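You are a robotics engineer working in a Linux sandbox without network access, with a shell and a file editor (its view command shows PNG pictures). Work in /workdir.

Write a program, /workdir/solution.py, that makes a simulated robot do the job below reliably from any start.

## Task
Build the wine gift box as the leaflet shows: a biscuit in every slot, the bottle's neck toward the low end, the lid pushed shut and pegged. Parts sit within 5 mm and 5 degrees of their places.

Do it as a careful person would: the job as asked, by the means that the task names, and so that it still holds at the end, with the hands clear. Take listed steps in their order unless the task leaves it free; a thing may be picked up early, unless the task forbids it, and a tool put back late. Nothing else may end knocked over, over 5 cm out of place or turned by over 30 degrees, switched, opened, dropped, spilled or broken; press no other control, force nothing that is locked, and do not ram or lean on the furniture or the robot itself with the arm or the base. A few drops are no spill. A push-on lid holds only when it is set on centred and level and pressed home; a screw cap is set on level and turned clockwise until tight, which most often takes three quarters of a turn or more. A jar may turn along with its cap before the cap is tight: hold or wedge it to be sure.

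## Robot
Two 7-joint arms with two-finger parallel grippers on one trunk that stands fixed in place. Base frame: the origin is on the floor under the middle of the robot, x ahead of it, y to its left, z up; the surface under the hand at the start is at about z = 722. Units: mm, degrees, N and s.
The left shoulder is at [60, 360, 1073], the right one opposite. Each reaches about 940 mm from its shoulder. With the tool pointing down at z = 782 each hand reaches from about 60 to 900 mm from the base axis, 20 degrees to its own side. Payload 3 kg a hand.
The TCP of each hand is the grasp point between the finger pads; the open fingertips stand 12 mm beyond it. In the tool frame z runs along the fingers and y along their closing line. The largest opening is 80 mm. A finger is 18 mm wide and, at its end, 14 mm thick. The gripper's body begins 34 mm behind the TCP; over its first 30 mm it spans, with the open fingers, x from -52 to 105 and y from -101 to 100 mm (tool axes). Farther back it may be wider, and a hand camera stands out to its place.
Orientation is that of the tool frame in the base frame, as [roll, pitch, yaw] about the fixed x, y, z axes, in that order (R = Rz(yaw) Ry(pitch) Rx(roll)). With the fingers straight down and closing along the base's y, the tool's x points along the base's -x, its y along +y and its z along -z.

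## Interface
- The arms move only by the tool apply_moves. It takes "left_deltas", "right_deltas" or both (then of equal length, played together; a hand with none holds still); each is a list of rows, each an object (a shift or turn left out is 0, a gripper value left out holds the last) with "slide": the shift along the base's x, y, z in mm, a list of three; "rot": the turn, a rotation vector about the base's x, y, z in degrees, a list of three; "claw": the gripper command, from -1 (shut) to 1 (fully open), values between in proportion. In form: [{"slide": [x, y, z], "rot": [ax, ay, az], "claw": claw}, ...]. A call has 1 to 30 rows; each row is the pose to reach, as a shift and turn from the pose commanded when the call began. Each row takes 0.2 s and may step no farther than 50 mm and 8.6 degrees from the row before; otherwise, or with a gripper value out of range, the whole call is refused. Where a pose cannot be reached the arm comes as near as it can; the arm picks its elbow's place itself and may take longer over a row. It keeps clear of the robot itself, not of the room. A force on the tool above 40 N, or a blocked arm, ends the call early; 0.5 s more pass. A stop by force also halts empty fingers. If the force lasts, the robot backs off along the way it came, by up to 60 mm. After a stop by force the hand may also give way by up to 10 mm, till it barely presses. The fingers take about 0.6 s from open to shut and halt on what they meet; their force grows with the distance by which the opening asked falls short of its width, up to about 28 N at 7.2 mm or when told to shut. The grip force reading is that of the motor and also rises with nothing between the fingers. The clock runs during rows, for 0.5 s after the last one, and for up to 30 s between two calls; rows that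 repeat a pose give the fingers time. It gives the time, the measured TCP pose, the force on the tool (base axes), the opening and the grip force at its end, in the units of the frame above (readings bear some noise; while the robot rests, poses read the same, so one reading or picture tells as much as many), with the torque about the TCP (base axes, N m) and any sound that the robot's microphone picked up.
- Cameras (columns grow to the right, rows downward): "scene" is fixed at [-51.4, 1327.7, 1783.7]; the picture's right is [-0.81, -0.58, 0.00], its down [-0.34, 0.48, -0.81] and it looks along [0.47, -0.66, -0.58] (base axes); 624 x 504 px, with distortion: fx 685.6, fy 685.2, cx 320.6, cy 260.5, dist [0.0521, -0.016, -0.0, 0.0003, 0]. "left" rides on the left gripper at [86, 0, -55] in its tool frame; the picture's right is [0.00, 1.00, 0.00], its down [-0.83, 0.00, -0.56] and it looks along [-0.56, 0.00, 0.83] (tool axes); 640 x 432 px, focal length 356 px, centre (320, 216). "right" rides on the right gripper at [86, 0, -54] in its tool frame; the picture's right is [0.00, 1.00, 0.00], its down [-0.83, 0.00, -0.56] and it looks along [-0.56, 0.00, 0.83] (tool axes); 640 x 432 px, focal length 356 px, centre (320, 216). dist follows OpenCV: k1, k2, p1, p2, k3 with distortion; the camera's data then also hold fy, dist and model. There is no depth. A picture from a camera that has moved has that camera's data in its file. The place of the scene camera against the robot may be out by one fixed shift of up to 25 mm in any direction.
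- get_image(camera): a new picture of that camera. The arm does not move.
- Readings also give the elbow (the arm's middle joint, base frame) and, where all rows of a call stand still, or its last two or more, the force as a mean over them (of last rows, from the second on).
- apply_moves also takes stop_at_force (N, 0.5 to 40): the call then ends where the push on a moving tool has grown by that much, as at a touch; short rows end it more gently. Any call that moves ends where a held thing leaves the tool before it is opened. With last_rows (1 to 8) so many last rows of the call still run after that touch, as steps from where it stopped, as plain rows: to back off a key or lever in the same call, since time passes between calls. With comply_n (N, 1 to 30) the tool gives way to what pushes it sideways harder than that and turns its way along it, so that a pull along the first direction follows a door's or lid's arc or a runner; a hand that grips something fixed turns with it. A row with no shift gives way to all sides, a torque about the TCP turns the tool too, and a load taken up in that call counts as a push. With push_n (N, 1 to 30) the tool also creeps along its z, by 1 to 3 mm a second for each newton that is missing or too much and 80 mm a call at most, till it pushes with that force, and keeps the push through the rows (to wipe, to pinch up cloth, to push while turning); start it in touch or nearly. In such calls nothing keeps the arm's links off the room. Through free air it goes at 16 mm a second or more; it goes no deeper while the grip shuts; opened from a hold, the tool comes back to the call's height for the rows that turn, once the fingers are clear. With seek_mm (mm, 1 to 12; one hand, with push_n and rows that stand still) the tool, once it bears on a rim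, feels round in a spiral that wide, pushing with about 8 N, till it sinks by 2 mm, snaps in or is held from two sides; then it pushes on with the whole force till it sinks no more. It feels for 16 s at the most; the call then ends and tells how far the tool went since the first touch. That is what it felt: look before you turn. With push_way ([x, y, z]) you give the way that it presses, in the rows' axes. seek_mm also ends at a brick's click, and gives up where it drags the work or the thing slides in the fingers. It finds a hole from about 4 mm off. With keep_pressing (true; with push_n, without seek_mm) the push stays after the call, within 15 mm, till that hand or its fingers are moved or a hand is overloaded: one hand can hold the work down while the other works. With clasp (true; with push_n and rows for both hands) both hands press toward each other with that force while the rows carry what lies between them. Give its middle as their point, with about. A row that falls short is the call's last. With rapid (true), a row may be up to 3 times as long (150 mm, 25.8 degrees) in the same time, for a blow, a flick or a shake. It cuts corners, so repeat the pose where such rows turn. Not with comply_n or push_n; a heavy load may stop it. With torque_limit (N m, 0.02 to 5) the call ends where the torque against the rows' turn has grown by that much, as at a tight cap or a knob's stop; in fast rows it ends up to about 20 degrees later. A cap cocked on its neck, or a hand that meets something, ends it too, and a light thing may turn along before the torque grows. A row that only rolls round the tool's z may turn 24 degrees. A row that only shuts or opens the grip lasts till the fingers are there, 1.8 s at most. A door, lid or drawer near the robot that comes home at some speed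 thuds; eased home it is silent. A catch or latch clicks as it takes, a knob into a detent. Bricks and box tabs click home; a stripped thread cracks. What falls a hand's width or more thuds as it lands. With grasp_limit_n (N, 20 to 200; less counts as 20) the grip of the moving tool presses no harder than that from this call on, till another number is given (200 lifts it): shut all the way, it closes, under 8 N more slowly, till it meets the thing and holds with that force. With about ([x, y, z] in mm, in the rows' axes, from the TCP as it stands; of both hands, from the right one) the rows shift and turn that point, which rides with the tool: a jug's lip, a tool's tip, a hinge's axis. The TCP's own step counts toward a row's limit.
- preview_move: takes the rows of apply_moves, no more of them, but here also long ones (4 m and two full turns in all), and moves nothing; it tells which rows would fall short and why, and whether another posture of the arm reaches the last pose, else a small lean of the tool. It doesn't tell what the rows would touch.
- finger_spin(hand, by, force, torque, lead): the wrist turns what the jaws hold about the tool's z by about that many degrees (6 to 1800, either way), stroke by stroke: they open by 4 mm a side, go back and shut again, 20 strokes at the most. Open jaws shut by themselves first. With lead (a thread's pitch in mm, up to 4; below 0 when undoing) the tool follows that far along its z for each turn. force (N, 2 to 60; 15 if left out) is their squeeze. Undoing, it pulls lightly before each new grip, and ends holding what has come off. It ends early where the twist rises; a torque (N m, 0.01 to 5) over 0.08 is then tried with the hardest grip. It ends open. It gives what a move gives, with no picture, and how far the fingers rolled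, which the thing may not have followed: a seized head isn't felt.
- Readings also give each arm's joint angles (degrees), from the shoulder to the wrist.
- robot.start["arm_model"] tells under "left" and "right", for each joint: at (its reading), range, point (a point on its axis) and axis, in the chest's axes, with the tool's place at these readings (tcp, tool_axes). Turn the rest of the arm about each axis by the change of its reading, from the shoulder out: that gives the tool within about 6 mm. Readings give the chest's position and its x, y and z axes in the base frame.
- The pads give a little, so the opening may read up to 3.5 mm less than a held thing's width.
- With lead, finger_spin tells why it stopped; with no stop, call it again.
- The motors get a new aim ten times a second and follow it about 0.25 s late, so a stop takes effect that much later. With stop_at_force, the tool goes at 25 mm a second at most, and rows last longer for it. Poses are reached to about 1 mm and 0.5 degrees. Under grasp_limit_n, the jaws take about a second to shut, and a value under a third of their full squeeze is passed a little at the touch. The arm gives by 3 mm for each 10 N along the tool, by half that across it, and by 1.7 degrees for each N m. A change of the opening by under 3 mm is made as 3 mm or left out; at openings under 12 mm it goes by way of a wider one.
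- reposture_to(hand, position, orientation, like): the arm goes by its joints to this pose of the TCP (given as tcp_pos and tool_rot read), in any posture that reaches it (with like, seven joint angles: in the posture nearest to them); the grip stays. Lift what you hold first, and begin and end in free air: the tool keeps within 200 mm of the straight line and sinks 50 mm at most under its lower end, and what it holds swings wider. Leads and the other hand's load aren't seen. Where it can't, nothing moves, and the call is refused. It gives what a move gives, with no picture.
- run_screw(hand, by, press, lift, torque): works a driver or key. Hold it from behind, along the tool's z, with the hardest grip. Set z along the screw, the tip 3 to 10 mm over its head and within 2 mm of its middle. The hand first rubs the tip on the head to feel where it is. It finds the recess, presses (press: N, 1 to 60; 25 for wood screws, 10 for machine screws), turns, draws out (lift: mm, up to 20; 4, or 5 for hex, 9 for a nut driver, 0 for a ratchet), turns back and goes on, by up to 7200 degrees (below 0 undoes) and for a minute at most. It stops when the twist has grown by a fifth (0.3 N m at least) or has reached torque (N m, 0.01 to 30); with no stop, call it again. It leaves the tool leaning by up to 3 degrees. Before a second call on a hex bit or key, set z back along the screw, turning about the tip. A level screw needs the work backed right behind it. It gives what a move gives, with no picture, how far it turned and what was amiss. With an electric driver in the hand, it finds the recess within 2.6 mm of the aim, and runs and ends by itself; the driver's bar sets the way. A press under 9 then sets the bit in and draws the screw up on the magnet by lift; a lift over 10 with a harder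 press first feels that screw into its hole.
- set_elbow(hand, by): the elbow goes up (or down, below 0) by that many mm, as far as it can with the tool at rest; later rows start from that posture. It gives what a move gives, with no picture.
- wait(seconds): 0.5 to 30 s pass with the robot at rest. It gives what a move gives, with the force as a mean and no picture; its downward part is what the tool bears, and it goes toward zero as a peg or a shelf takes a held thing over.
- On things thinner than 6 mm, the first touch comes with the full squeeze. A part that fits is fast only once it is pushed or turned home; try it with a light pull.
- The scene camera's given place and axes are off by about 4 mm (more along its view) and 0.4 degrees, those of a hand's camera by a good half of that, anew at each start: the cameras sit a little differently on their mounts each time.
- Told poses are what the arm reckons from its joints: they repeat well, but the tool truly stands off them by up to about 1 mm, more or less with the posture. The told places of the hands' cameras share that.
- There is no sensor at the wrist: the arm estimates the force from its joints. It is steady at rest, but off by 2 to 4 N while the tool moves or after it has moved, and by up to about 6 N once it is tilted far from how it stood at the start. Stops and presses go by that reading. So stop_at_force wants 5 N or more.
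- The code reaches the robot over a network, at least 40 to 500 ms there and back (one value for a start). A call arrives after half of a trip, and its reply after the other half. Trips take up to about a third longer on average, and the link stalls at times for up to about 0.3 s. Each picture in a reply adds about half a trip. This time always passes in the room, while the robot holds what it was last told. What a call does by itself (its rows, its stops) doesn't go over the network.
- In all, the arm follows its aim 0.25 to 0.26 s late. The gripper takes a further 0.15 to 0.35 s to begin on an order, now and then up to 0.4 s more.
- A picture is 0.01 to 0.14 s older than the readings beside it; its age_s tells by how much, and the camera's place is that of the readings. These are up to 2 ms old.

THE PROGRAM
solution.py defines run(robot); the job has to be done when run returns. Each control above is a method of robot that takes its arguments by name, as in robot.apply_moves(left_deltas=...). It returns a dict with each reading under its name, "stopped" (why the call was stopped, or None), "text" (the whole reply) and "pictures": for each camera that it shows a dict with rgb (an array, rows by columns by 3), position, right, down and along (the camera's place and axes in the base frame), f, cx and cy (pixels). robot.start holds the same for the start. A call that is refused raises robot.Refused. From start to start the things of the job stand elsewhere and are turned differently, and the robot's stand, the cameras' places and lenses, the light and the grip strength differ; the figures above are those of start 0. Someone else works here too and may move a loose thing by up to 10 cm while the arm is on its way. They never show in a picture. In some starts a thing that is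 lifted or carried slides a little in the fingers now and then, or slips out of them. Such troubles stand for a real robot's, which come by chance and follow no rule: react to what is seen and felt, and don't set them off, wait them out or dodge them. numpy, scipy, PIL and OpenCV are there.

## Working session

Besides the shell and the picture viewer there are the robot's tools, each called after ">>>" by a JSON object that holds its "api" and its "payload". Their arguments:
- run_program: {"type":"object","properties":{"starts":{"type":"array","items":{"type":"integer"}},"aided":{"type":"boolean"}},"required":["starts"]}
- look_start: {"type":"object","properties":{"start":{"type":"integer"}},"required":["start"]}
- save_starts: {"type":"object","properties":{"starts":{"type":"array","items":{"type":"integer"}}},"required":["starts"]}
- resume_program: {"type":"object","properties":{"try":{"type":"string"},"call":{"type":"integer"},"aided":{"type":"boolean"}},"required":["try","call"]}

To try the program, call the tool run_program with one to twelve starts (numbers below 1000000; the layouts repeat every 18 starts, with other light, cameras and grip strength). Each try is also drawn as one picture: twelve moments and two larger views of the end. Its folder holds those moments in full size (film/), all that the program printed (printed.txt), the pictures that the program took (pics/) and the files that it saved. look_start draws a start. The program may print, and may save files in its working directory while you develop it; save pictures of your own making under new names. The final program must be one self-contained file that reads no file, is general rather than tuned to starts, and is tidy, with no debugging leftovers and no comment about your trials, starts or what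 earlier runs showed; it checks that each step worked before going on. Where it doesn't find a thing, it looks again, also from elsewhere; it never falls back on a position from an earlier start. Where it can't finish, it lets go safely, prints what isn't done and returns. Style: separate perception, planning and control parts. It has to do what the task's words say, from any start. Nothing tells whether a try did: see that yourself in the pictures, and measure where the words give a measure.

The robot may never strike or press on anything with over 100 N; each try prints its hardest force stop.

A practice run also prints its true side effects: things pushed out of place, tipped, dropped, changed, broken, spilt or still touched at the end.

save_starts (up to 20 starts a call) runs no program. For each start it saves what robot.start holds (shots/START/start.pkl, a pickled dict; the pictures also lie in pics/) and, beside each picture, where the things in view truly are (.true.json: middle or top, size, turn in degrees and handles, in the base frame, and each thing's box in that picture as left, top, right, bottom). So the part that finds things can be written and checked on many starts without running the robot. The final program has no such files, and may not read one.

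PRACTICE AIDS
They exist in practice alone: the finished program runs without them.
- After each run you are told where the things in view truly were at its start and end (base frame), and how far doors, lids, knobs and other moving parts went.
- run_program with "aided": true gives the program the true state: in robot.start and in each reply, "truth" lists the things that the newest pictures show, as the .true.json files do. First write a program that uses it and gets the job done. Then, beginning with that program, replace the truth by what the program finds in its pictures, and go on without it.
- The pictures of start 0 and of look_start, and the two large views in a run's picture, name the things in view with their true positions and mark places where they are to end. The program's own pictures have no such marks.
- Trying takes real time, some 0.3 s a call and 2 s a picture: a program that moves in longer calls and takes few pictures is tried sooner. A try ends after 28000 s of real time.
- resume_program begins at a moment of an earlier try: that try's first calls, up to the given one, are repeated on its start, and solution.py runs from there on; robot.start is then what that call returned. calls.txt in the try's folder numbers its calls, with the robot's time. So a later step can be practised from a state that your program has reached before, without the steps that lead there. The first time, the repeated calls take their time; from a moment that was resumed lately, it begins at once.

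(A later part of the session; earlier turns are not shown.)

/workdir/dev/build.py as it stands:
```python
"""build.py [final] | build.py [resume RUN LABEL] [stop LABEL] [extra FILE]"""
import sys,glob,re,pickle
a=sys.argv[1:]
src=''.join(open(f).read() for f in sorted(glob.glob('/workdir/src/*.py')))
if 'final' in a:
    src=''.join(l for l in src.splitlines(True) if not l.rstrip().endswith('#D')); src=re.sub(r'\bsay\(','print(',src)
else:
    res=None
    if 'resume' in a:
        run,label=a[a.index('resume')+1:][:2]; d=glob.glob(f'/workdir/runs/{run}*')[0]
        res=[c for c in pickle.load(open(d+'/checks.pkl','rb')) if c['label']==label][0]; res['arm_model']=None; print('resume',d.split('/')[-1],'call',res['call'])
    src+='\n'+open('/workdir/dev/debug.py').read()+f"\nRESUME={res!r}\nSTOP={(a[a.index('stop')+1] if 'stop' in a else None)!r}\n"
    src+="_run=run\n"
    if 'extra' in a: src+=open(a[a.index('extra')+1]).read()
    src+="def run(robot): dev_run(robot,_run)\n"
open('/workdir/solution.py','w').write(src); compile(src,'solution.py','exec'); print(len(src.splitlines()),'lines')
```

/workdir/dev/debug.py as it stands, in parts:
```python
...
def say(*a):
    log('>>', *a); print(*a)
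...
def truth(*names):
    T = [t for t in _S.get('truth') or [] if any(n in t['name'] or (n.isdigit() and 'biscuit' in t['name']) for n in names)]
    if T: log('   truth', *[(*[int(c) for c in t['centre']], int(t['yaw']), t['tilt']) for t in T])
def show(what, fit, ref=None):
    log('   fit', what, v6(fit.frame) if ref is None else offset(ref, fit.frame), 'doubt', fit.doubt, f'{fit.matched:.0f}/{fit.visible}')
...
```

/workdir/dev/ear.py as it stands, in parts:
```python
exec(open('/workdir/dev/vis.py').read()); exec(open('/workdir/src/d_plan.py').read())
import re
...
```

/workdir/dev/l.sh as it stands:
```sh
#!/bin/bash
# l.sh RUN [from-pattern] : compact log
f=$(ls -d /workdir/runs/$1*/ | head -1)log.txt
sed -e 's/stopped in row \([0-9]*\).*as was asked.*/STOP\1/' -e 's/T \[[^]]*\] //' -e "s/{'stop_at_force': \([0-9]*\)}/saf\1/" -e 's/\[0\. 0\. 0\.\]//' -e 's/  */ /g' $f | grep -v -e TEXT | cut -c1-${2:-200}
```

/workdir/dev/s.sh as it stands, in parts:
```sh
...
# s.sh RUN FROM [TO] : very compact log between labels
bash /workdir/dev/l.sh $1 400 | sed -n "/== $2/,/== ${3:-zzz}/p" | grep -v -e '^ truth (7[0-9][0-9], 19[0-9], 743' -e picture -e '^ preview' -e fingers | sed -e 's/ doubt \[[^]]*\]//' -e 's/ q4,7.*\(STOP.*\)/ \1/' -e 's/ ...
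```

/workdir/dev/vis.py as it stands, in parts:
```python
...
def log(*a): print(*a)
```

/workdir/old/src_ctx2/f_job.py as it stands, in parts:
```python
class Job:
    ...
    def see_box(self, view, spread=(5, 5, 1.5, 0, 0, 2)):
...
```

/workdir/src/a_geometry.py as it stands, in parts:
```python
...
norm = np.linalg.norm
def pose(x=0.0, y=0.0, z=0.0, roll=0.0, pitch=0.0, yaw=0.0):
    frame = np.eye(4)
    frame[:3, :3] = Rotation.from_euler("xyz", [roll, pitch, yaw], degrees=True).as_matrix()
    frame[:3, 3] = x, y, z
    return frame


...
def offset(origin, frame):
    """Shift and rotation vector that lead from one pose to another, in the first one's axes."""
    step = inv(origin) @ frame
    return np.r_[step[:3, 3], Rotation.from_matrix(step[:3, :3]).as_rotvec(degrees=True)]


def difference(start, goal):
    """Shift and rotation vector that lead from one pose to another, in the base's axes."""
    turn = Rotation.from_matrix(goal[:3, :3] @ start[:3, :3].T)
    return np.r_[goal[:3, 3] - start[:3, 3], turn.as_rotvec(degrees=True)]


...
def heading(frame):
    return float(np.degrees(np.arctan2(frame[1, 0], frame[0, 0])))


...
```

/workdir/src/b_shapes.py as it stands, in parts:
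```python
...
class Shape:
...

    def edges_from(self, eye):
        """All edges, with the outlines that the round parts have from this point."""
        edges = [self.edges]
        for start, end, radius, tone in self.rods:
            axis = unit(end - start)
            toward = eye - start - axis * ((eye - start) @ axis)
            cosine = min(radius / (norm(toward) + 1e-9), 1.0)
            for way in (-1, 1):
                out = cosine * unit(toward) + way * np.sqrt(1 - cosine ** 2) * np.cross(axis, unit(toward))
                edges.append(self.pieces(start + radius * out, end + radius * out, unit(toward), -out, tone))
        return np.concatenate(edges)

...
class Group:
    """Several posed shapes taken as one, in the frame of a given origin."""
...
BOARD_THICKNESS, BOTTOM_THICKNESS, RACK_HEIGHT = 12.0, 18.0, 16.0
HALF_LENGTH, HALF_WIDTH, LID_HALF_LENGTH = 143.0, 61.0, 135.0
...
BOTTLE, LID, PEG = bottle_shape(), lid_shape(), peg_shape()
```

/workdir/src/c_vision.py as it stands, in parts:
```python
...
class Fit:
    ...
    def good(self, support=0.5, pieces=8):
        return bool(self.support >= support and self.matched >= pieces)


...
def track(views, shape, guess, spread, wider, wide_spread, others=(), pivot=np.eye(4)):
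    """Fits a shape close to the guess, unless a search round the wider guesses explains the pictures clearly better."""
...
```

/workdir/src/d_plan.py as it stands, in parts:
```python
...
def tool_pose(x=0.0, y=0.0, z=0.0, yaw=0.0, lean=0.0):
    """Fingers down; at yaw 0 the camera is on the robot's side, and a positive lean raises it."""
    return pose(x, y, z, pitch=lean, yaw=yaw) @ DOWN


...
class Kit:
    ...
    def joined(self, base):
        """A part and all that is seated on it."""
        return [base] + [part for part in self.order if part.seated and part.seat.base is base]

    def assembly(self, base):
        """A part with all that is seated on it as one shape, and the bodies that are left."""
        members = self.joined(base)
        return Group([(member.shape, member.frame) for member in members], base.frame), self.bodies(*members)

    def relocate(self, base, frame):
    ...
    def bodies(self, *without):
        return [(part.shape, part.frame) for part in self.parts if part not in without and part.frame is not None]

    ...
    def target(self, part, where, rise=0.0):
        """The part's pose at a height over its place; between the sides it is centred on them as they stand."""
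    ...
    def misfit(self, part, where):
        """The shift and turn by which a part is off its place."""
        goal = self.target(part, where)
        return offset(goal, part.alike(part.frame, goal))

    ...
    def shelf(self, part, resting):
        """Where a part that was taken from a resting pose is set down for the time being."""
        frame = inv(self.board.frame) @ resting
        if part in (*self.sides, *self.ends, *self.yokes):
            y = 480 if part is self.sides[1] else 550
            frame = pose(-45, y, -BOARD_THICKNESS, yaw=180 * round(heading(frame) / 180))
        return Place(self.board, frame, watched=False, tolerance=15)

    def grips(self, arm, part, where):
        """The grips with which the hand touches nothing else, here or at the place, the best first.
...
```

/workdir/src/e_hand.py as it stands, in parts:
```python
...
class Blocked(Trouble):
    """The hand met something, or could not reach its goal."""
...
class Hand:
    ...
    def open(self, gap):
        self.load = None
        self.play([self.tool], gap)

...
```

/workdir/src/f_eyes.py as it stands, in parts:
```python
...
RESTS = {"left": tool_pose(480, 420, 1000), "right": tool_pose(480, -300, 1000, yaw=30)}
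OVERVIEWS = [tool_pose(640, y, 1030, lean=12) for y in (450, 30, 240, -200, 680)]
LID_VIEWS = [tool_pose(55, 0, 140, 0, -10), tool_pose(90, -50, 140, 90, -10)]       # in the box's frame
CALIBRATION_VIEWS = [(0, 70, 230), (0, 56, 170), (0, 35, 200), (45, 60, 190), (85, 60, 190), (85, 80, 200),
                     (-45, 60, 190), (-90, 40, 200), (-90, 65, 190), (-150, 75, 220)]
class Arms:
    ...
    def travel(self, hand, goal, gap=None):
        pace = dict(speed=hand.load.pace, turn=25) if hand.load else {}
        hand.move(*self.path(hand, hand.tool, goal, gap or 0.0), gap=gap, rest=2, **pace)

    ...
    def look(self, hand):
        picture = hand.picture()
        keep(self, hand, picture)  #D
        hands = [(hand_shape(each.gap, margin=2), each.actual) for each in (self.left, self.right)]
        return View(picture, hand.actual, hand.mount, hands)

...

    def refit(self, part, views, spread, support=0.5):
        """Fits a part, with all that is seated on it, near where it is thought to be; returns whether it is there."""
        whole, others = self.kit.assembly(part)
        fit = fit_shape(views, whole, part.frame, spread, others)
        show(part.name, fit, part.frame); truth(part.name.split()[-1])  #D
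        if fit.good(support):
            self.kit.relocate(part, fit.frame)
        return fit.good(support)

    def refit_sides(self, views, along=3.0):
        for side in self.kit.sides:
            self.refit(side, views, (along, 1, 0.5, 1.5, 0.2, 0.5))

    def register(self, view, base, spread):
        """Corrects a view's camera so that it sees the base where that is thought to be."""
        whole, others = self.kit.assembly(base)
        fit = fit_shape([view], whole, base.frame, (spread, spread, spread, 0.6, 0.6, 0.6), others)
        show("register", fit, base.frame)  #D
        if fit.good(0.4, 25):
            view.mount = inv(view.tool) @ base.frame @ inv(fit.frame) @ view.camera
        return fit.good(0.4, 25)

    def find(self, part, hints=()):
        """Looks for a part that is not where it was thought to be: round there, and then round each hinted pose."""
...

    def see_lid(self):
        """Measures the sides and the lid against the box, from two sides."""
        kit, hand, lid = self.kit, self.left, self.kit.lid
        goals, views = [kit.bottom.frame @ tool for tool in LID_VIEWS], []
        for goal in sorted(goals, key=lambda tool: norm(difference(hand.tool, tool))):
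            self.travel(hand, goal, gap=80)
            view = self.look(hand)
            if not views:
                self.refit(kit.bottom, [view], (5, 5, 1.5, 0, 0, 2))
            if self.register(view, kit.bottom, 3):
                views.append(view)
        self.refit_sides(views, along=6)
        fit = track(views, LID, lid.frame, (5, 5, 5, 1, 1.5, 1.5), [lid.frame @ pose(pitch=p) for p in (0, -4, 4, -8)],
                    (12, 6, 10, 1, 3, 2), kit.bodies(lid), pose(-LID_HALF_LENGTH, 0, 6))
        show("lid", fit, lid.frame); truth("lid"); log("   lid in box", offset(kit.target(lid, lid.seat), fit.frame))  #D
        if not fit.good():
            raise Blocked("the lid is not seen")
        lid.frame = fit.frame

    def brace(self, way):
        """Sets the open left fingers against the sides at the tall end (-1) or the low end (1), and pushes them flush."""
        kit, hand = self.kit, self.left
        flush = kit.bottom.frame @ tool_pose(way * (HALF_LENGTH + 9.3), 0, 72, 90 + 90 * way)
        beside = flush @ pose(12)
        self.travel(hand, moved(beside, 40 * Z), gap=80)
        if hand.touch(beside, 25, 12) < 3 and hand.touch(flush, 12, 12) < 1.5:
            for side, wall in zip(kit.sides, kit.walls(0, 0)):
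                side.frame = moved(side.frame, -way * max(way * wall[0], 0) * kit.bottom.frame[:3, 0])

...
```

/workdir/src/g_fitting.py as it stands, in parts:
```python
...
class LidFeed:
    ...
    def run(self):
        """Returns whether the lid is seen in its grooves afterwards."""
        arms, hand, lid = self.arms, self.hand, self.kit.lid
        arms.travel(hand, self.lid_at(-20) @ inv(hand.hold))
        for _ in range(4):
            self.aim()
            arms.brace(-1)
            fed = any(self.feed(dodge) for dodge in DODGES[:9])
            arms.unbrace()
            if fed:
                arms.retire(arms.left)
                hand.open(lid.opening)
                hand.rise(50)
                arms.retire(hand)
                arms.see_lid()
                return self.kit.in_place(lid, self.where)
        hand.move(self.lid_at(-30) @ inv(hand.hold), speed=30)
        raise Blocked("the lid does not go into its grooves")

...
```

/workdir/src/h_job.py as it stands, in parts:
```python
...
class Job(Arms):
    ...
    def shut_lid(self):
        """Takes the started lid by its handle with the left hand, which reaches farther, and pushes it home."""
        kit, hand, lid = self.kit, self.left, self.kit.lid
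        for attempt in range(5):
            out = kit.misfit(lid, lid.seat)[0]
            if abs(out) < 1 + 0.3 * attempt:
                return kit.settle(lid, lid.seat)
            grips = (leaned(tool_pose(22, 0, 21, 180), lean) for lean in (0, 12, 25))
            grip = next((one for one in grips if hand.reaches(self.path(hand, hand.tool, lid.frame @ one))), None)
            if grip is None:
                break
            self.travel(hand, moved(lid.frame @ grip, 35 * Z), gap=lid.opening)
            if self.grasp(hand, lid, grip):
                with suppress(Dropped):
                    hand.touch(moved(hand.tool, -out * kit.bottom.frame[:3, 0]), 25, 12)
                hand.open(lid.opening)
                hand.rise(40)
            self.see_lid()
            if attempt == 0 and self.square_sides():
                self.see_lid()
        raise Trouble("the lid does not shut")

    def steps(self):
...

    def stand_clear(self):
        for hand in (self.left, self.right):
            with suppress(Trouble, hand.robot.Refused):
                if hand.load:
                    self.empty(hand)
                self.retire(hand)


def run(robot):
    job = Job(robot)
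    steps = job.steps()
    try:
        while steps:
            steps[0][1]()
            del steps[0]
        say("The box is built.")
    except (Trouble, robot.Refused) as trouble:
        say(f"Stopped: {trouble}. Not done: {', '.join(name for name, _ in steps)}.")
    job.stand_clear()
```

```bash
cd /workdir && cp -r src old/src_ctx5 && python3 - <<'E'
import re
def sub(f,a,b,n=1):
    s=open(f).read(); assert s.count(a)>=1,(f,a); open(f,'w').write(s.replace(a,b) if n==0 else s.replace(a,b,n))
sub('src/b_shapes.py','''    def edges_from(self, eye):
        """All edges, with''','''    def lengthwise(self):
        """The shape with only those edges that stay where they are when it slides along x."""
        shape = copy(self)
        shape.edges = self.edges[norm(self.edges[:, 4:6] - self.edges[:, 1:3], axis=1) < 0.01]
        return shape

    def edges_from(self, eye):
        """All edges, with''')
sub('src/d_plan.py','''    def assembly(self, base):
        """A part with all that is seated on it as one shape, and the bodies that are left."""
        members = self.joined(base)
        return Group([(member.shape, member.frame) for member in members], base.frame), self.bodies(*members)
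''','''    def assembly(self, base, firm=False):
        """A part with all that is seated on it as one shape, and the bodies that are left.

        The firm shape of the box leaves out all that can creep along it.
        """
        members = [base, *self.ends, *self.sides] if firm else self.joined(base)
        shapes = [part.shape.lengthwise() if firm and part in self.sides else part.shape for part in members]
        return Group(zip(shapes, (part.frame for part in members)), base.frame), self.bodies(*members)
''')
sub('src/d_plan.py','''            frame = pose(-45, y, -BOARD_THICKNESS, yaw=180 * round(heading(frame) / 180))
''','''            frame = pose(-45, y, -BOARD_THICKNESS, yaw=180 * round(heading(frame) / 180))
        elif part is self.peg:
            frame = pose(-130, 10, yaw=heading(frame))
''')
sub('src/f_eyes.py','''OVERVIEWS = [tool_pose(640, y, 1030, lean=12) for y in (450, 30, 240, -200, 680)]
LID_VIEWS = [tool_pose(55, 0, 140, 0, -10), tool_pose(90, -50, 140, 90, -10)]       # in the box's frame
''','''OVERVIEWS = [tool_pose(x, y, 1030, lean=12) for x, y in ((640, 450), (640, 30), (640, 240), (590, -110), (640, 680))]
MOUTH_VIEWS = [tool_pose(55, 0, 140, 0, -10), tool_pose(90, -50, 140, 90, -10)]     # in the box's frame
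END_VIEWS = [tool_pose(114, 0, 135, 180), tool_pose(150, -10, 135, 125)]
''')
sub('src/f_eyes.py','''    def refit(self, part, views, spread, support=0.5):
        """Fits a part, with all that is seated on it, near where it is thought to be; returns whether it is there."""
        whole, others = self.kit.assembly(part)''','''    def refit(self, part, views, spread, support=0.5, firm=False):
        """Fits a part, with all that is seated on it, near where it is thought to be; returns whether it is there."""
        whole, others = self.kit.assembly(part, firm)''')
sub('src/f_eyes.py','''    def register(self, view, base, spread):
        """Corrects a view's camera so that it sees the base where that is thought to be."""
        whole, others = self.kit.assembly(base)''','''    def register(self, view, base, spread, firm=False):
        """Corrects a view's camera so that it sees the base where that is thought to be."""
        whole, others = self.kit.assembly(base, firm)''')
sub('src/f_eyes.py','''    def see_lid(self):
        """Measures the sides and the lid against the box, from two sides."""
        kit, hand, lid = self.kit, self.left, self.kit.lid
        goals, views = [kit.bottom.frame @ tool for tool in LID_VIEWS], []
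        for goal in sorted(goals, key=lambda tool: norm(difference(hand.tool, tool))):
            self.travel(hand, goal, gap=80)
            view = self.look(hand)
            if not views:
                self.refit(kit.bottom, [view], (5, 5, 1.5, 0, 0, 2))
            if self.register(view, kit.bottom, 3):
                views.append(view)
''','''    def see_lid(self, tools):
        """Measures the sides and the lid against the box, from these poses of the left hand in the box's frame."""
        kit, hand, lid = self.kit, self.left, self.kit.lid
        goals, views = [kit.bottom.frame @ tool for tool in tools], []
        for goal in sorted(goals, key=lambda tool: norm(difference(hand.tool, tool))):
            self.travel(hand, goal, gap=80)
            views.append(self.look(hand))
        self.refit(kit.bottom, views, (6, 5, 1.5, 0, 0, 2), firm=True)
        views = [view for view in views if self.register(view, kit.bottom, 2, firm=True)]
''')
sub('src/g_fitting.py','see_lid()','see_lid(MOUTH_VIEWS)',0)
sub('src/h_job.py','see_lid()','see_lid(END_VIEWS)',0)
sub('src/h_job.py','if abs(out) < 1 + 0.3 * attempt:','if abs(out) < 0.6 + 0.25 * attempt:')
E
python3 dev/build.py resume 023_start21 start_lid; grep "== start_lid" runs/023_start21/log.txt
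```

```text
resume 023_start21 call 486
1787 lines
== start_lid at call 486 t=831.7 real 1274
```

>>> {"api": "resume_program", "payload": {"try": "023_start21", "call": 486, "aided": true}}

```text
start 21: the program ran to its end; ended at 934 s after 60 calls; force stops 0; side effects: none; picture: runs/024_start21/film.png
truly, at the start (base frame, mm): beech biscuit middle [675.0, 305.0, 749.0], turned 0.0 degrees; beech biscuit middle [675.0, 271.0, 749.0], turned 0.0 degrees; beech biscuit middle [675.0, 237.0, 749.0], turned 0.0 degrees; beech biscuit middle [675.0, 203.0, 749.0], turned 0.0 degrees; beech biscuit middle [675.0, 169.0, 749.0], turned 0.0 degrees; beech biscuit middle [675.0, 135.0, 749.0], turned 0.0 degrees; trimmed box side middle [725.0, 384.0, 779.0], turned 0.0 degrees; trimmed box side middle [725.0, 439.0, 779.0], turned 0.0 degrees; tall box end middle [650.0, 498.0, 779.0], turned 0.0 degrees; low box end middle [800.0, 498.0, 771.0], turned 0.0 degrees; walnut body yoke middle [650.0, 555.0, 754.0], turned 0.0 degrees; walnut neck yoke middle [800.0, 555.0, 761.0], turned 0.0 degrees; small wine bottle middle [725.0, -25.0, 769.0], turned 0.0 degrees; thin pine lid middle [725.0, -145.0, 759.0], turned 0.0 degrees; red lid peg middle [566.0, 148.0, 750.0], turned -95.0 degrees; gift box parts board middle [725.0, 190.0, 743.0], turned -90.0 degrees
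truly, at the end (base frame, mm): trimmed box side middle [725.0, 188.0, 797.0], turned -89.0 degrees; trimmed box side middle [836.0, 190.0, 797.0], turned 91.0 degrees; tall box end middle [779.0, 324.0, 797.0], turned 1.0 degrees; low box end middle [782.0, 53.0, 789.0], turned 1.0 degrees; thin pine lid middle [780.0, 181.0, 838.0], turned -89.0 degrees; red lid peg middle [783.0, 53.0, 834.0], turned -95.0 degrees; gift box parts board middle [725.0, 190.0, 743.0], turned -90.0 degrees
The box is built.
real 1689 calls 546 pictures 14
```

```bash
cd /workdir; bash dev/l.sh 024_start21 150 | grep -v -e '^#' -e preview | sed -e 's/ doubt \[[^]]*\]//' | head -60; cat dev/ov.py
```

```text
keys ['stopped', 'text', 'taken', 'truth', 'pictures']
 fit bottom [-1.89 0.07 -0.52 -0. -0. -0.22] 226/297
 truth (781, 188, 743, -89, 0)
 fit register [ 0.18 -0.31 -0.24 -0.18 -0.09 0.07] 115/142
 fit register [-0.23 0.09 -0.01 -0.12 -0.15 -0.01] 121/148
 fit far side [-0.55 0.01 -0. 0.01 0.02 -0. ] 80/111
 truth (725, 188, 797, -89, 0) (836, 190, 797, 91, 0)
 fit near side [ 2.02 0.32 -0.03 0.24 -0.06 0.07] 92/115
 truth (725, 188, 797, -89, 0) (836, 190, 797, 91, 0)
 fit lid [ 1.99 -1.19 0.15 0.14 0.26 0.04] 34/66
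 truth (780, 177, 838, -89, 0) (566, 148, 750, -95, 0)
 lid in box [ 4.18 -0.65 1.07 0.24 0.56 0.12]
 crept [-2.41 -1.49]
 fit bottom [-0.26 0.05 0.19 0. -0. -0.03] 259/368
 truth (781, 188, 743, -89, 0)
 fit register [ 0.15 0. -0.45 0.05 -0.19 0.01] 125/171
 fit register [ 0.04 0.2 -0.27 -0.11 -0.18 -0.09] 133/186
 fit far side [-0.36 0.2 -0.01 0.13 -0.03 0.03] 83/111
 truth (725, 188, 797, -89, 0) (836, 190, 797, 91, 0)
 fit near side [ 0.61 -0.1 -0.02 -0.03 -0.03 0.03] 100/122
 truth (725, 188, 797, -89, 0) (836, 190, 797, 91, 0)
 fit lid [-0.23 0.08 -0.68 0.02 -0.11 0.03] 47/66
 truth (780, 181, 838, -89, 0) (566, 148, 750, -95, 0)
 lid in box [-0.16 -1.06 0.37 0.12 0.35 0.04]
== shut_lid at call 516 t=883.4 real 1621
grip peg [566.79 147.43 765.71 -0. -0. -0. ]
 fingers [ 0.04 4. -0.23 4. ]
 fit peg [ 0.3 0.64 0.13 -0. 0. -0. ] 22/22
 truth (566, 148, 750, -95, 0)
 fit bottom [-0.2 0.39 0.14 0. -0. -0.02] 66/110
 truth (781, 188, 743, -89, 0)
 fit bottom [ 0.16 0.03 0.02 0. -0. -0.02] 64/113
 truth (781, 188, 743, -89, 0)
 fit bottom [ 0.17 0.05 0.02 0. -0. -0.03] 64/113
 truth (781, 188, 743, -89, 0)
 fit register [ 0.96 -0.29 -0.66 -0.04 -0.16 -0.05] 240/289
 held [-0.4 0. -0.13 -0. 0.43 -0. ] [0.35 0. 0.22 0. 0.55 0. ] 18/18
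 truth (782, 53, 864, -95, 0)
 fit bottom [-0.13 0.01 0.02 0. -0. -0.01] 55/112
 truth (781, 188, 743, -89, 0)
 fit bottom [ 0.07 0.4 -0.04 0. 0. -0.38] 59/112
 truth (781, 188, 743, -89, 0)
 fit register [-0.05 0.08 0.07 0.02 -0.01 -0.01] 223/273
 held [ 0.01 0. 0.01 -0. 0.19 -0. ] [0.35 0. 0.21 0. 0.53 0. ] 18/18
 truth (782, 53, 855, -95, 1)
 miss [ 0.01 0. 0.01 0. -0.19 -0. ]
 fit bottom [-0.17 -0.61 0.29 -0. -0. 0.11] 60/104
 truth (781, 188, 743, -89, 0)
 fit bottom [-0.22 -0.7 0.35 -0. -0. 0.15] 57/101
 truth (781, 188, 743, -89, 0)
 fit register [ 0.04 0.06 0.03 -0.01 -0. -0.02] 195/244
 held [ 0.12 0. -0.1 -0. -0.29 -0. ] [0.89 0. 0.55 0. 0.81 0. ] 14/14
 truth (782, 53, 845, -95, 1)
 attempt peg 15.0 1 0.37 0.15 -4.82 -0.2 0.02 0.04 0.2 -4.7 -4.7 0 0 92.61
 short 1.0 lowest 0.0
 fit bottom [-0.18 0.06 -0.05 0. -0. -0.07] 66/122
 truth (781, 188, 743, -89, 0)
 fit bottom [-0.18 0.11 -0.08 0. -0. -0.08] 66/122
 truth (781, 188, 743, -89, 0)
 fit register [-0.04 -0.13 -0.06 -0.02 -0.01 0.04] 235/296
"""ov.py RUN idx... : pictures with the believed frames of the NEXT shot overlaid"""
exec(open('/workdir/dev/vis.py').read()); exec(open('/workdir/src/d_plan.py').read())
V,S=views(sys.argv[1]); K=Kit(); ims=[]
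for i in map(int,sys.argv[2:]):
    fr=S[i]['frames']
    ims.append(draw(V[i],[(p.shape,fr[p.name]) for p in K.parts if fr[p.name] is not None],sc=1.5))
save(ims,cols=2 if len(ims)>1 else 1)
```

```bash
cd /workdir && python3 dev/ov.py 024_start21 2 3
```

```text
(no output)
```

View /tmp/m.png

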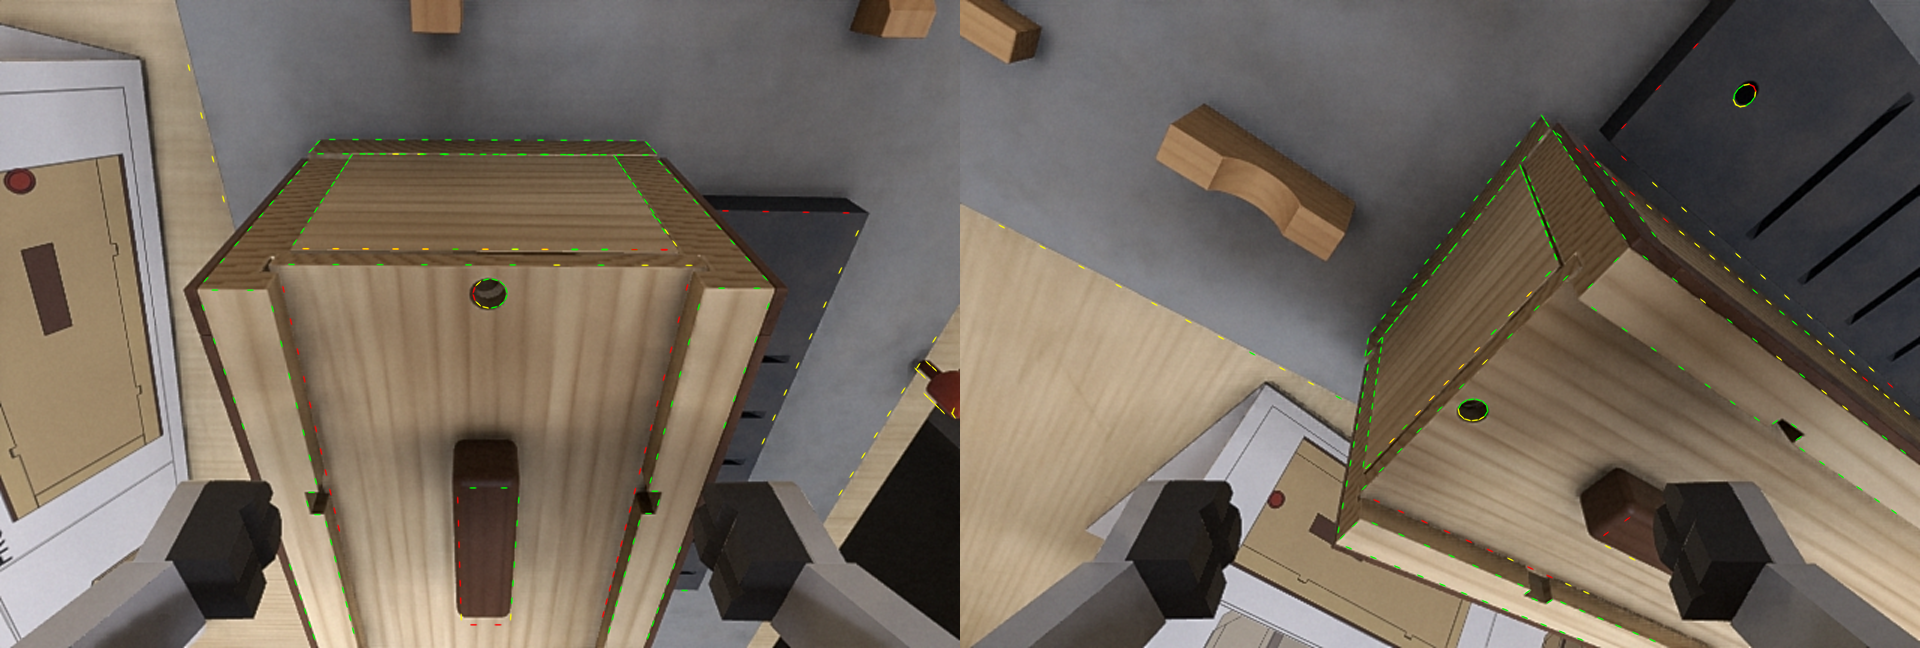

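```bash
cd /workdir && sed -n 88,112p runs/023_start21/log.txt | sed -e 's/ doubt \[[^]]*\]//' -e 's/ lag \[[^]]*\]//' -e 's/T \[[^]]*\] //' -e 's/  */ /g' | cut -c1-250; grep -l "slipped" runs/0*/log.txt; for f in runs/023*/log.txt; do echo $f $(grep "held" $f | awk '{gsub(/[\[\]]/," "); if ($2>2.5||$2<-2.5||$4>2.5||$4<-2.5||$6>2.5||$6<-2.5) printf "(%s %s %s)", $2,$4,$6}'); done
```

```text
 fingers [ 0.18 4. -0.26 4. ]
 fit biscuit 1 [ 0.31 0.05 -0.04 -0. -0. 0.05] 16/16
 truth (675, 305, 749, 0, 2) (675, 271, 749, 0, 2) (675, 237, 749, 0, 2) (675, 203, 749, 0, 2) (675, 169, 749, 0, 2) (675, 135, 749, 0, 2)
#73 t133.7 l n2 [ 0.31 0.05 -19.04] [-0. 0. 0.05] -> [678.8 134.7 783.8] [ 179.9 -25. -179.9] F [-2.1 0.4 -1. ] gap 18.4 0.0 q4,7 72.0 13.6 
#74 t135.5 l n6 [ 0. 0. -16.] [0. 0. 0.] {'stop_at_force': 12} -> [678.7 134.8 767.9] [ 179.9 -25. -179.9] F [-1.3 0.7 -0.9] gap 18.4 0.0 q4,7 71.3 13.5 
#75 t136.8 l n1 [0. 0. 0.] [0. 0. 0.] -1.0 -> [678.7 134.8 767.9] [ 179.9 -25. -179.9] F [-1.2 0.7 -0.7] gap 3.0 42.1 q4,7 71.3 13.5 
#76 t137.8 l n2 [0. 0. 0.] [0. 0. 0.] -> [678.7 134.8 767.9] [ 179.9 -25. -179.9] F [-1.3 0.7 -0.7] gap 3.0 41.8 q4,7 71.3 13.5 
#77 t139.6 l n6 [ 0. 0. 25.] [0. 0. 0.] -> [678.9 134.8 793.1] [ 179.9 -25. -179.9] F [-1.3 0.1 -2.7] gap 3.0 42.1 q4,7 72.4 13.8 
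#78 t141.7 l n23 [153.82 -27.25 -1.94] [ 0. -0. 90.41] -> [726.1 126.8 793.3] [-179.9 -25. -151.9] F [-3. 1.7 -1.9] gap 0.0 30.4 q4,7 60.7 35.3 stopped in row 7 (left hand): the held thing left the tool; the commanded pose is now the measured one 
 TEXT left joints allow a turn about the tool's z of: [260.0, -90.0] | stopped in row 7 (left hand): the held thing left the tool; the commanded pose is now the measured one
>> Trying again: the biscuit 1 slipped out of the fingers.
#79 t143.5 l n6 [ 0. 0. 30.] [0. 0. 0.] -> [726.3 126.5 823.5] [-179.9 -25. -151.9] F [-1.5 1.2 -2.6] gap 0.0 29.5 q4,7 61.9 35.9 
#81 t146.7 l n11 [-41.1 14.28 133.53] [ 1.73 -21.54 -47.03] 1.0 -> [685.3 140.9 956.8] [-180. -4.1 160.5] F [ 0.4 -0.3 -1.5] gap 79.8 0.0 q4,7 94.8 -0.7 
#82 picture 20 left
#84 t150.0 l n11 [-13.23 -44.26 -4.42] [ 0.5 -5.14 49.97] 1.0 -> [671.9 96.4 952.8] [ 180. 1. -149.4] F [-1. 0.7 -0.2] gap 79.8 0.0 q4,7 98.9 51.7 
#85 picture 21 left
 fit find biscuit 1 [698.3 130.92 763.03 -0.06 0.06 14.84] 32/33
 truth (675, 305, 749, 0, 2) (675, 271, 749, 0, 2) (675, 237, 749, 0, 2) (675, 203, 749, 0, 2) (675, 169, 749, 0, 2) (700, 131, 761, 15, 5)
grip biscuit 1 [695.45 130.18 780.71 -0.06 -24.94 14.87]
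#87 t156.3 l n8 [ 23.67 33.37 -136.7 ] [ 9.22 -22.18 -15.46] -0.55 -> [695.4 130.3 816. ] [-179.7 24.8 -164.8] F [ 0.6 -1. 0.7] gap 18.4 0.0 q4,7 111.5 55.7 
#88 picture 22 left
 fingers [ 0.17 4. -0.18 4. ]
 fit biscuit 1 [-0.17 0.45 -0.27 0. 0. 0.28] 12/12
 truth (675, 305, 749, 0, 2) (675, 271, 749, 0, 2) (675, 237, 749, 0, 2) (675, 203, 749, 0, 2) (675, 169, 749, 0, 2) (700, 131, 761, 15, 5)
#89 t157.5 l n2 [ 0.28 -0.4 -19.27] [0. 0. 0.28] -> [696.4 129.7 796.6] [-179.7 24.8 -164.8] F [-0.3 -0.4 0.8] gap 18.4 0.0 q4,7 110.3 56.2 
runs/015_start2/log.txt
runs/017_start2/log.txt
runs/019_start17/log.txt
runs/019_start8/log.txt
runs/020_start8/log.txt
runs/023_start21/log.txt
runs/023_start18/log.txt (8.04 -3.68 -7.77)(-9.57 7.84 14.87)
runs/023_start19/log.txt (-0.82 0.6 4.55)(0.29 0.26 -2.86)(-0.58 3.05 0.78)(1.09 5.69 3.04)
runs/023_start20/log.txt (3.39 -1.16 1.44)
runs/023_start21/log.txt (t141.7 n23 -27.25)(left allow turn)(-3. 0.28 0.04)
runs/023_start22/log.txt (-0.45 -0.43 3.39)
runs/023_start23/log.txt (-0.91 0.35 2.58)(0.16 -0.21 2.77)(-0.3 -0.37 2.61)(0.06 -0.12 3.08)
runs/023_start24/log.txt
runs/023_start25/log.txt
```

```bash
cd /workdir && python3 - <<'E'
def sub(f,a,b,n=1):
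    s=open(f).read(); assert s.count(a)>=1,(f,a); open(f,'w').write(s.replace(a,b) if n==0 else s.replace(a,b,n))
s=open('src/f_eyes.py').read()
i=s.index('    def see_lid(self, tools):'); j=s.index('    def brace(self, way):')
s=s[:i]+'''    def see_box(self, tools):
        """Measures the box and its sides from these poses of the left hand, in the box's frame; returns the views."""
        kit, hand = self.kit, self.left
        goals, views = [kit.bottom.frame @ tool for tool in tools], []
        for goal in sorted(goals, key=lambda tool: norm(difference(hand.tool, tool))):
            self.travel(hand, goal, gap=80)
            views.append(self.look(hand))
        if not self.refit(kit.bottom, views, (6, 5, 1.5, 0, 0, 2), 0.45, firm=True):
            self.find(kit.bottom)
        views = [view for view in views if self.register(view, kit.bottom, 2, firm=True)]
        self.refit_sides(views, along=6)
        return views

    def see_lid(self):
        """Measures the lid at the mouth of its grooves, or part of the way in."""
        kit, lid = self.kit, self.kit.lid
        views, tilted = self.see_box(MOUTH_VIEWS), [lid.frame @ pose(pitch=pitch) for pitch in (0, -4, 4, -8)]
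        fit = track(views, LID, lid.frame, (5, 5, 5, 1, 1.5, 1.5), tilted, (12, 6, 10, 1, 3, 2), kit.bodies(lid),
                    pose(-LID_HALF_LENGTH, 0, 6))
        show("lid", fit, lid.frame); truth("lid"); log("   lid in box", offset(kit.target(lid, lid.seat), fit.frame))  #D
        if not fit.good(0.45):
            raise Blocked("the lid is not seen")
        lid.frame = fit.frame

    def see_shut_lid(self):
        """Measures how far the lid stands out over the low end."""
        kit, lid = self.kit, self.kit.lid
        views = self.see_box(END_VIEWS)
        lid.frame = kit.target(lid, lid.seat) @ pose(kit.misfit(lid, lid.seat)[0])
        if not self.refit(lid, views, (20, 1.5, 0.3, 0, 0, 0.4), 0.35):
            self.see_lid()
        log("   lid in box", offset(kit.target(lid, lid.seat), lid.frame))  #D

'''+s[j:]
open('src/f_eyes.py','w').write(s)
sub('src/g_fitting.py','see_lid(MOUTH_VIEWS)','see_lid()',0)
sub('src/h_job.py','self.see_lid(END_VIEWS)','self.see_shut_lid()',0)
sub('src/h_job.py','''    def stand_clear(self):''','''    def perform(self, step):
        """Does a step, anew if a hand is stopped on the way."""
        for _ in range(2):
            try:
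                return step()
            except Blocked as mishap:
                say(f"Trying again: {mishap}.")
                self.stand_clear()
        step()

    def stand_clear(self):''')
sub('src/h_job.py','steps[0][1]()','job.perform(steps[0][1])')
E
cat dev/build.py; cat dev/vis.py | head -40; python3 - <<'E'
from PIL import Image
im=Image.open('/workdir/start0/pics/000_scene.png'); print(im.size)
E
ls runs/023_start18/film | head -20
```

```text
"""build.py [final] | build.py [resume RUN LABEL] [stop LABEL] [extra FILE]"""
import sys,glob,re,pickle
a=sys.argv[1:]
src=''.join(open(f).read() for f in sorted(glob.glob('/workdir/src/*.py')))
if 'final' in a:
    src=''.join(l for l in src.splitlines(True) if not l.rstrip().endswith('#D')); src=re.sub(r'\bsay\(','print(',src)
else:
    res=None
    if 'resume' in a:
        run,label=a[a.index('resume')+1:][:2]; d=glob.glob(f'/workdir/runs/{run}*')[0]
        res=[c for c in pickle.load(open(d+'/checks.pkl','rb')) if c['label']==label][0]; res['arm_model']=None; print('resume',d.split('/')[-1],'call',res['call'])
    src+='\n'+open('/workdir/dev/debug.py').read()+f"\nRESUME={res!r}\nSTOP={(a[a.index('stop')+1] if 'stop' in a else None)!r}\n"
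    src+="_run=run\n"
    if 'extra' in a: src+=open(a[a.index('extra')+1]).read()
    src+="def run(robot): dev_run(robot,_run)\n"
open('/workdir/solution.py','w').write(src); compile(src,'solution.py','exec'); print(len(src.splitlines()),'lines')
import sys,pickle,glob,time
for f in sorted(glob.glob('/workdir/src/[abc]_*.py')): exec(compile(open(f).read(),f,'exec'))
np.set_printoptions(suppress=True,precision=2,linewidth=200)
NOM=np.eye(4); _a=np.radians(55.8); NOM[:3,:3]=np.array([[0,1,0],[-np.sin(_a),0,-np.cos(_a)],[-np.cos(_a),0,np.sin(_a)]]).T; NOM[:3,3]=86,0,-54.5
def toolof(r,h): return pose(*r[h+'_tcp_pos'],*r[h+'_tool_rot'])
def oldviews(path,hand='left'):
    out=[]
    for s in pickle.load(open(path,'rb')):
        if hand not in s['pictures']: continue
        p=s['pictures'][hand]
        if 'read' in s: T=toolof(s['read'],hand); out.append(View(p,T,inv(T)@camera_pose(p),s['read'][hand+'_finger_gap']))
        else: out.append(View(p,camera_pose(p)@inv(NOM),NOM,80))
    return out
def draw(view,items,sc=2,others=()):
    im=cv2.resize(view.rgb.astype(np.uint8),None,fx=sc,fy=sc,interpolation=cv2.INTER_CUBIC)
    for i,(sh,fr) in enumerate(items):
        p=Probe(view,sh,fr,[x for j,x in enumerate(items) if j!=i]+list(others),np.zeros(6))
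        if not p.count: continue
        m,s=p.nearest(2.0)
        for uv,n,mm,ss in zip(p.pixels,p.normals,m,s):
            c=(0,255,0) if ss>.25 and abs(mm)<1 else (255,255,0) if ss>.25 else (255,0,0)
            t=np.array([-n[1],n[0]]); a=((uv+.5)*sc-.5-3*t)*16; b=((uv+.5)*sc-.5+3*t)*16
            cv2.line(im,tuple(int(x) for x in a),tuple(int(x) for x in b),c,1,cv2.LINE_AA,4)
    return im
def save(ims,path='/tmp/m.png',cols=2):
    while len(ims)%cols: ims=ims+[ims[0]*0]
    cv2.imwrite(path,np.vstack([np.hstack(ims[i:i+cols]) for i in range(0,len(ims),cols)])[...,::-1])
def v6(T): return np.r_[T[:3,3],Rotation.from_matrix(T[:3,:3]).as_euler('xyz',degrees=True)]
KIT=dict(board=(BOARD,pose(725,190,734)),bottom=(BOTTOM,pose(800,190,752,yaw=-90)),s1=(SIDE,pose(725,385.5,734)),s2=(SIDE,pose(725,440.5,734)),tall=(TALL_END,pose(650,498,734)),low=(LOW_END,pose(800,498,734)),by=(BODY_YOKE,pose(650,555,734)),ny=(NECK_YOKE,pose(800,555,734)),bottle=(BOTTLE,pose(725,-25,769)),lid=(LID,pose(725,-145,748)),**{'b%d'%k:(BISCUIT,pose(675,135+34*k,749)) for k in range(6)})
def rest(n): return [v for k,v in KIT.items() if k!=n]
def views(run):
    S=pickle.load(open(glob.glob(f'/workdir/runs/{run}*/shots.pkl' if '_' not in run else f'/workdir/runs/{run}/shots.pkl')[0],'rb'))
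    return [View(s['picture'],s['tool'],s['mount'],[(hand_shape(g,2),t) for g,t in s.get('hands',[(s['gap'],s['tool'])])]) for s in S],S
def checks(run): return {c['label']:c for c in pickle.load(open(glob.glob(f'/workdir/runs/{run}*/checks.pkl' if '_' not in run else f'/workdir/runs/{run}/checks.pkl')[0],'rb'))}
def log(*a): print(*a)
(624, 504)
00_0s.png
01_48s.png
02_81s.png
03_118s.png
04_173s.png
05_216s.png
06_305s.png
07_383s.png
08_536s.png
09_743s.png
10_827s.png
11_948s.png
```

View /workdir/runs/023_start18/film.png

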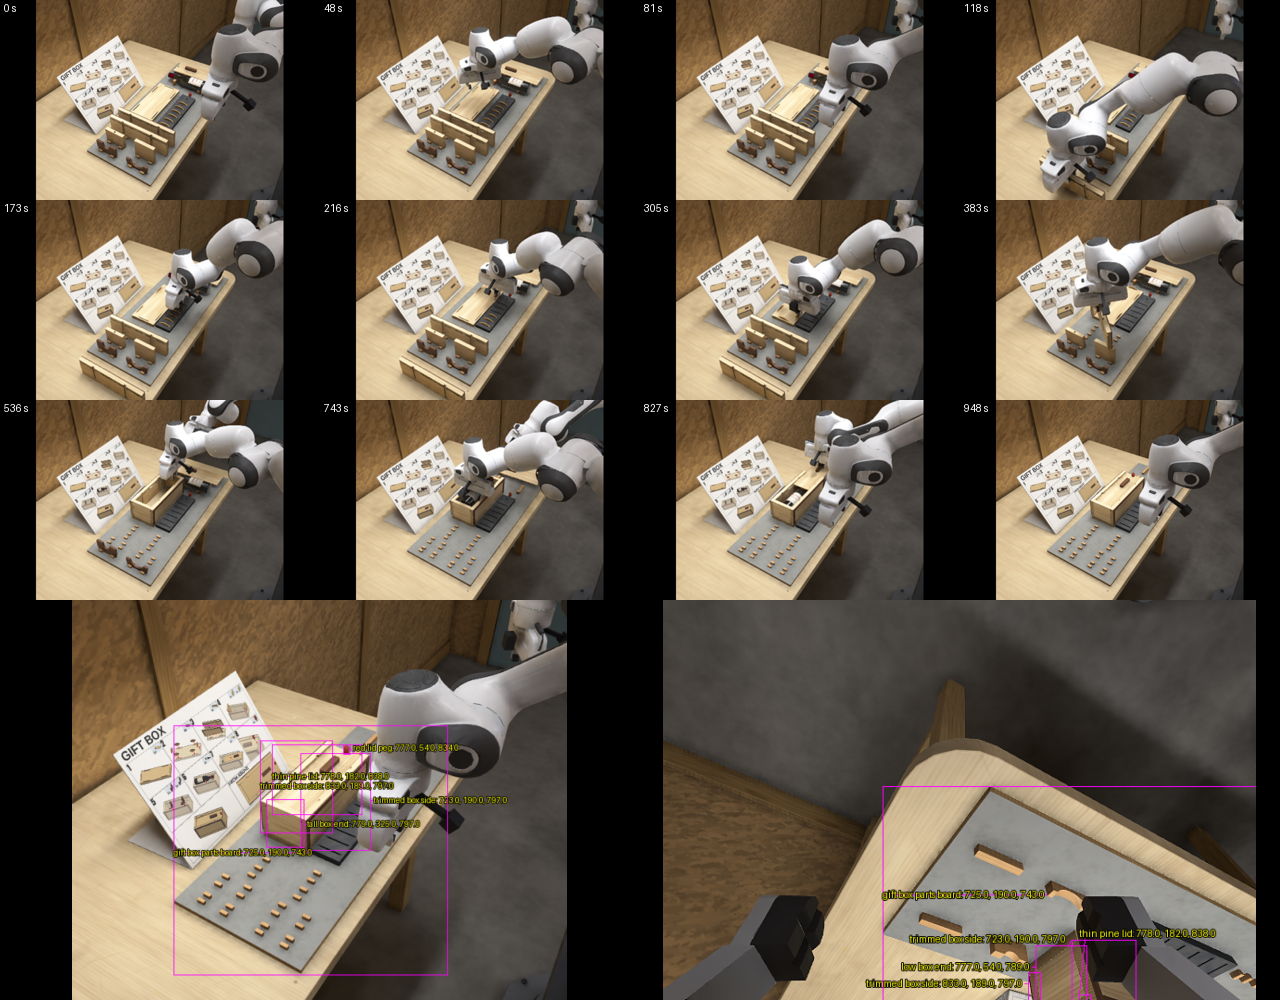

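```bash
cd /workdir && for r in 015_start2 017_start2 019_start17 019_start8 020_start8; do echo "== $r"; bash dev/l.sh $r 400 | grep -v -e truth -e picture -e fit | grep -B3 -A1 "left the tool" | sed -e 's/ lag \[[^]]*\]//' -e 's/ q4,7 [-0-9. ]*//' -e 's/; the commanded.*//' | cut -c1-210; done
```

```text
== 015_start2
#307 t432.3 l n6 [ 0. 0. -16.] saf12 -> [799.7 498.7 802. ] [179.9 -0.3 179.8] F [ 0.3 -2.1 1.9] gap 36.7 0.1
#308 t433.6 l n1 [0. 0. 0.] -1.0 -> [799.7 498.7 802.3] [179.7 0.2 179.8] F [ 0.6 -1.9 2.3] gap 14.8 34.5
#309 t434.6 l n2 [0. 0. 0.] -> [799.7 498.7 802.3] [179.7 0.2 179.8] F [ 0.8 -1.9 2.3] gap 14.8 33.8
#310 t436.0 l n5 [ 0. 0. 25.] -> [798.9 498.4 827. ] [179.7 0.2 179.8] F [ 0.4 -0.7 -2.1] gap 0.0 26.4stopped in row 5 (left hand): the held thing left the tool
>> trouble: the low end slipped out of the fingers
== 017_start2
#275 t394.9 l n1 [0. 0. 0.] -1.0 -> [650.1 498.7 816.9] [-180. 0.1 180. ] F [ 0.2 -0.7 0.6] gap 14.6 34.0
#276 t395.9 l n2 [0. 0. 0.] -> [650.1 498.7 816.9] [-180. 0.1 180. ] F [ 0.1 -0.7 0.5] gap 14.6 34.0
#277 t397.4 l n5 [ 0. 0. 25.] -> [649.7 498.7 841.8] [-179.9 0.1 180. ] F [ 0.5 -2.6 0.4] gap 14.6 34.5
#278 t399.0 l n15 [ 128.51 -169.67 98.2 ] [-0. 0. -0.52] -> [650.3 499. 938.8] F [ 0. -1.1 1. ] gap 0.0 26.6stopped in row 5 (left hand): the held thing left the tool
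>> trouble: the tall end slipped out of the fingers
== 019_start17
#476 t687.6 l n1 [0. 0. 0.] -1.0 -> [771.2 554.6 791.9] [ 179.9 0. -179.9] F [2.4 0.1 3. ] gap 8.0 43.5
#477 t688.6 l n2 [0. 0. 0.] -> [771.2 554.6 791.9] [ 179.9 0. -179.9] F [2.5 0.3 3. ] gap 8.0 43.7
#478 t690.3 l n5 [ 0. 0. 25.] -> [771.2 554.9 817.1] [-180. 0. -179.9] F [0.1 0.2 0. ] gap 8.0 44.0
#479 t693.7 l n20 [ -21.22 -437.57 98.63] [ 0. -0. 2.14] -> [759.1 290.9 915.4] F [ 1.7 -1. 0.7] gap 0.0 34.0stopped in row 13 (left hand): the held thing left the tool
>> the neck yoke slipped out of the fingers
== 019_start8
#169 t265.0 l n1 [0. 0. 0.] -1.0 -> [675.1 305.9 763.6] [180. 0.2 179.7] F [-0.7 0. 0.6] gap 3.0 41.8
#170 t266.0 l n2 [0. 0. 0.] -> [675.1 305.8 763.6] [180. 0.2 179.7] F [-0.7 0.1 0.6] gap 3.0 41.9
#171 t267.8 l n5 [ 0. 0. 25.] -> [675. 305.8 788.8] [180. 0.2 179.7] F [-0.1 0.7 -0.2] gap 3.0 41.8
#172 t270.7 l n17 [ 48.83 -30.67 5.32] [-0. -0. 90.04] -> [708.7 284.1 793.9] F [-1.3 -0.4 -0.7] gap 0.0 32.7stopped in row 11 (left hand): the held thing left the tool
>> the biscuit 6 slipped out of the fingers
== 020_start8
#281 t430.7 l n1 [0. 0. 0.] -1.0 -> [680.5 667.8 799.7] [ 180. -0.9 -179.6] F [-0.3 -0.3 0.5] gap 17.8 42.1
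#282 t431.8 l n2 [0. 0. 0.] -> [680.6 667.8 799.7] [-180. -0.7 -179.6] F [-0.1 -0.4 1. ] gap 17.8 41.9
#283 t433.7 l n6 [ 0. 0. 25.] -> [680.3 668.4 824.6] [-179.9 -0.9 -179.6] F [-0.8 -0.4 -2.2] gap 17.8 42.7
#284 t436.1 l n30 [ 21.94 -226.92 116.57] [ -0.35 -0.32 -42.46] -> [679.8 668.1 880.8] F [-0.4 -1.2 0.3] gap 0.0 32.3stopped in row 6 (left hand): the held thing left the tool
>> Trying again: the near side slipped out of the fingers.
```

```bash
cd /workdir
python3 dev/build.py
```

```text
1813 lines
```

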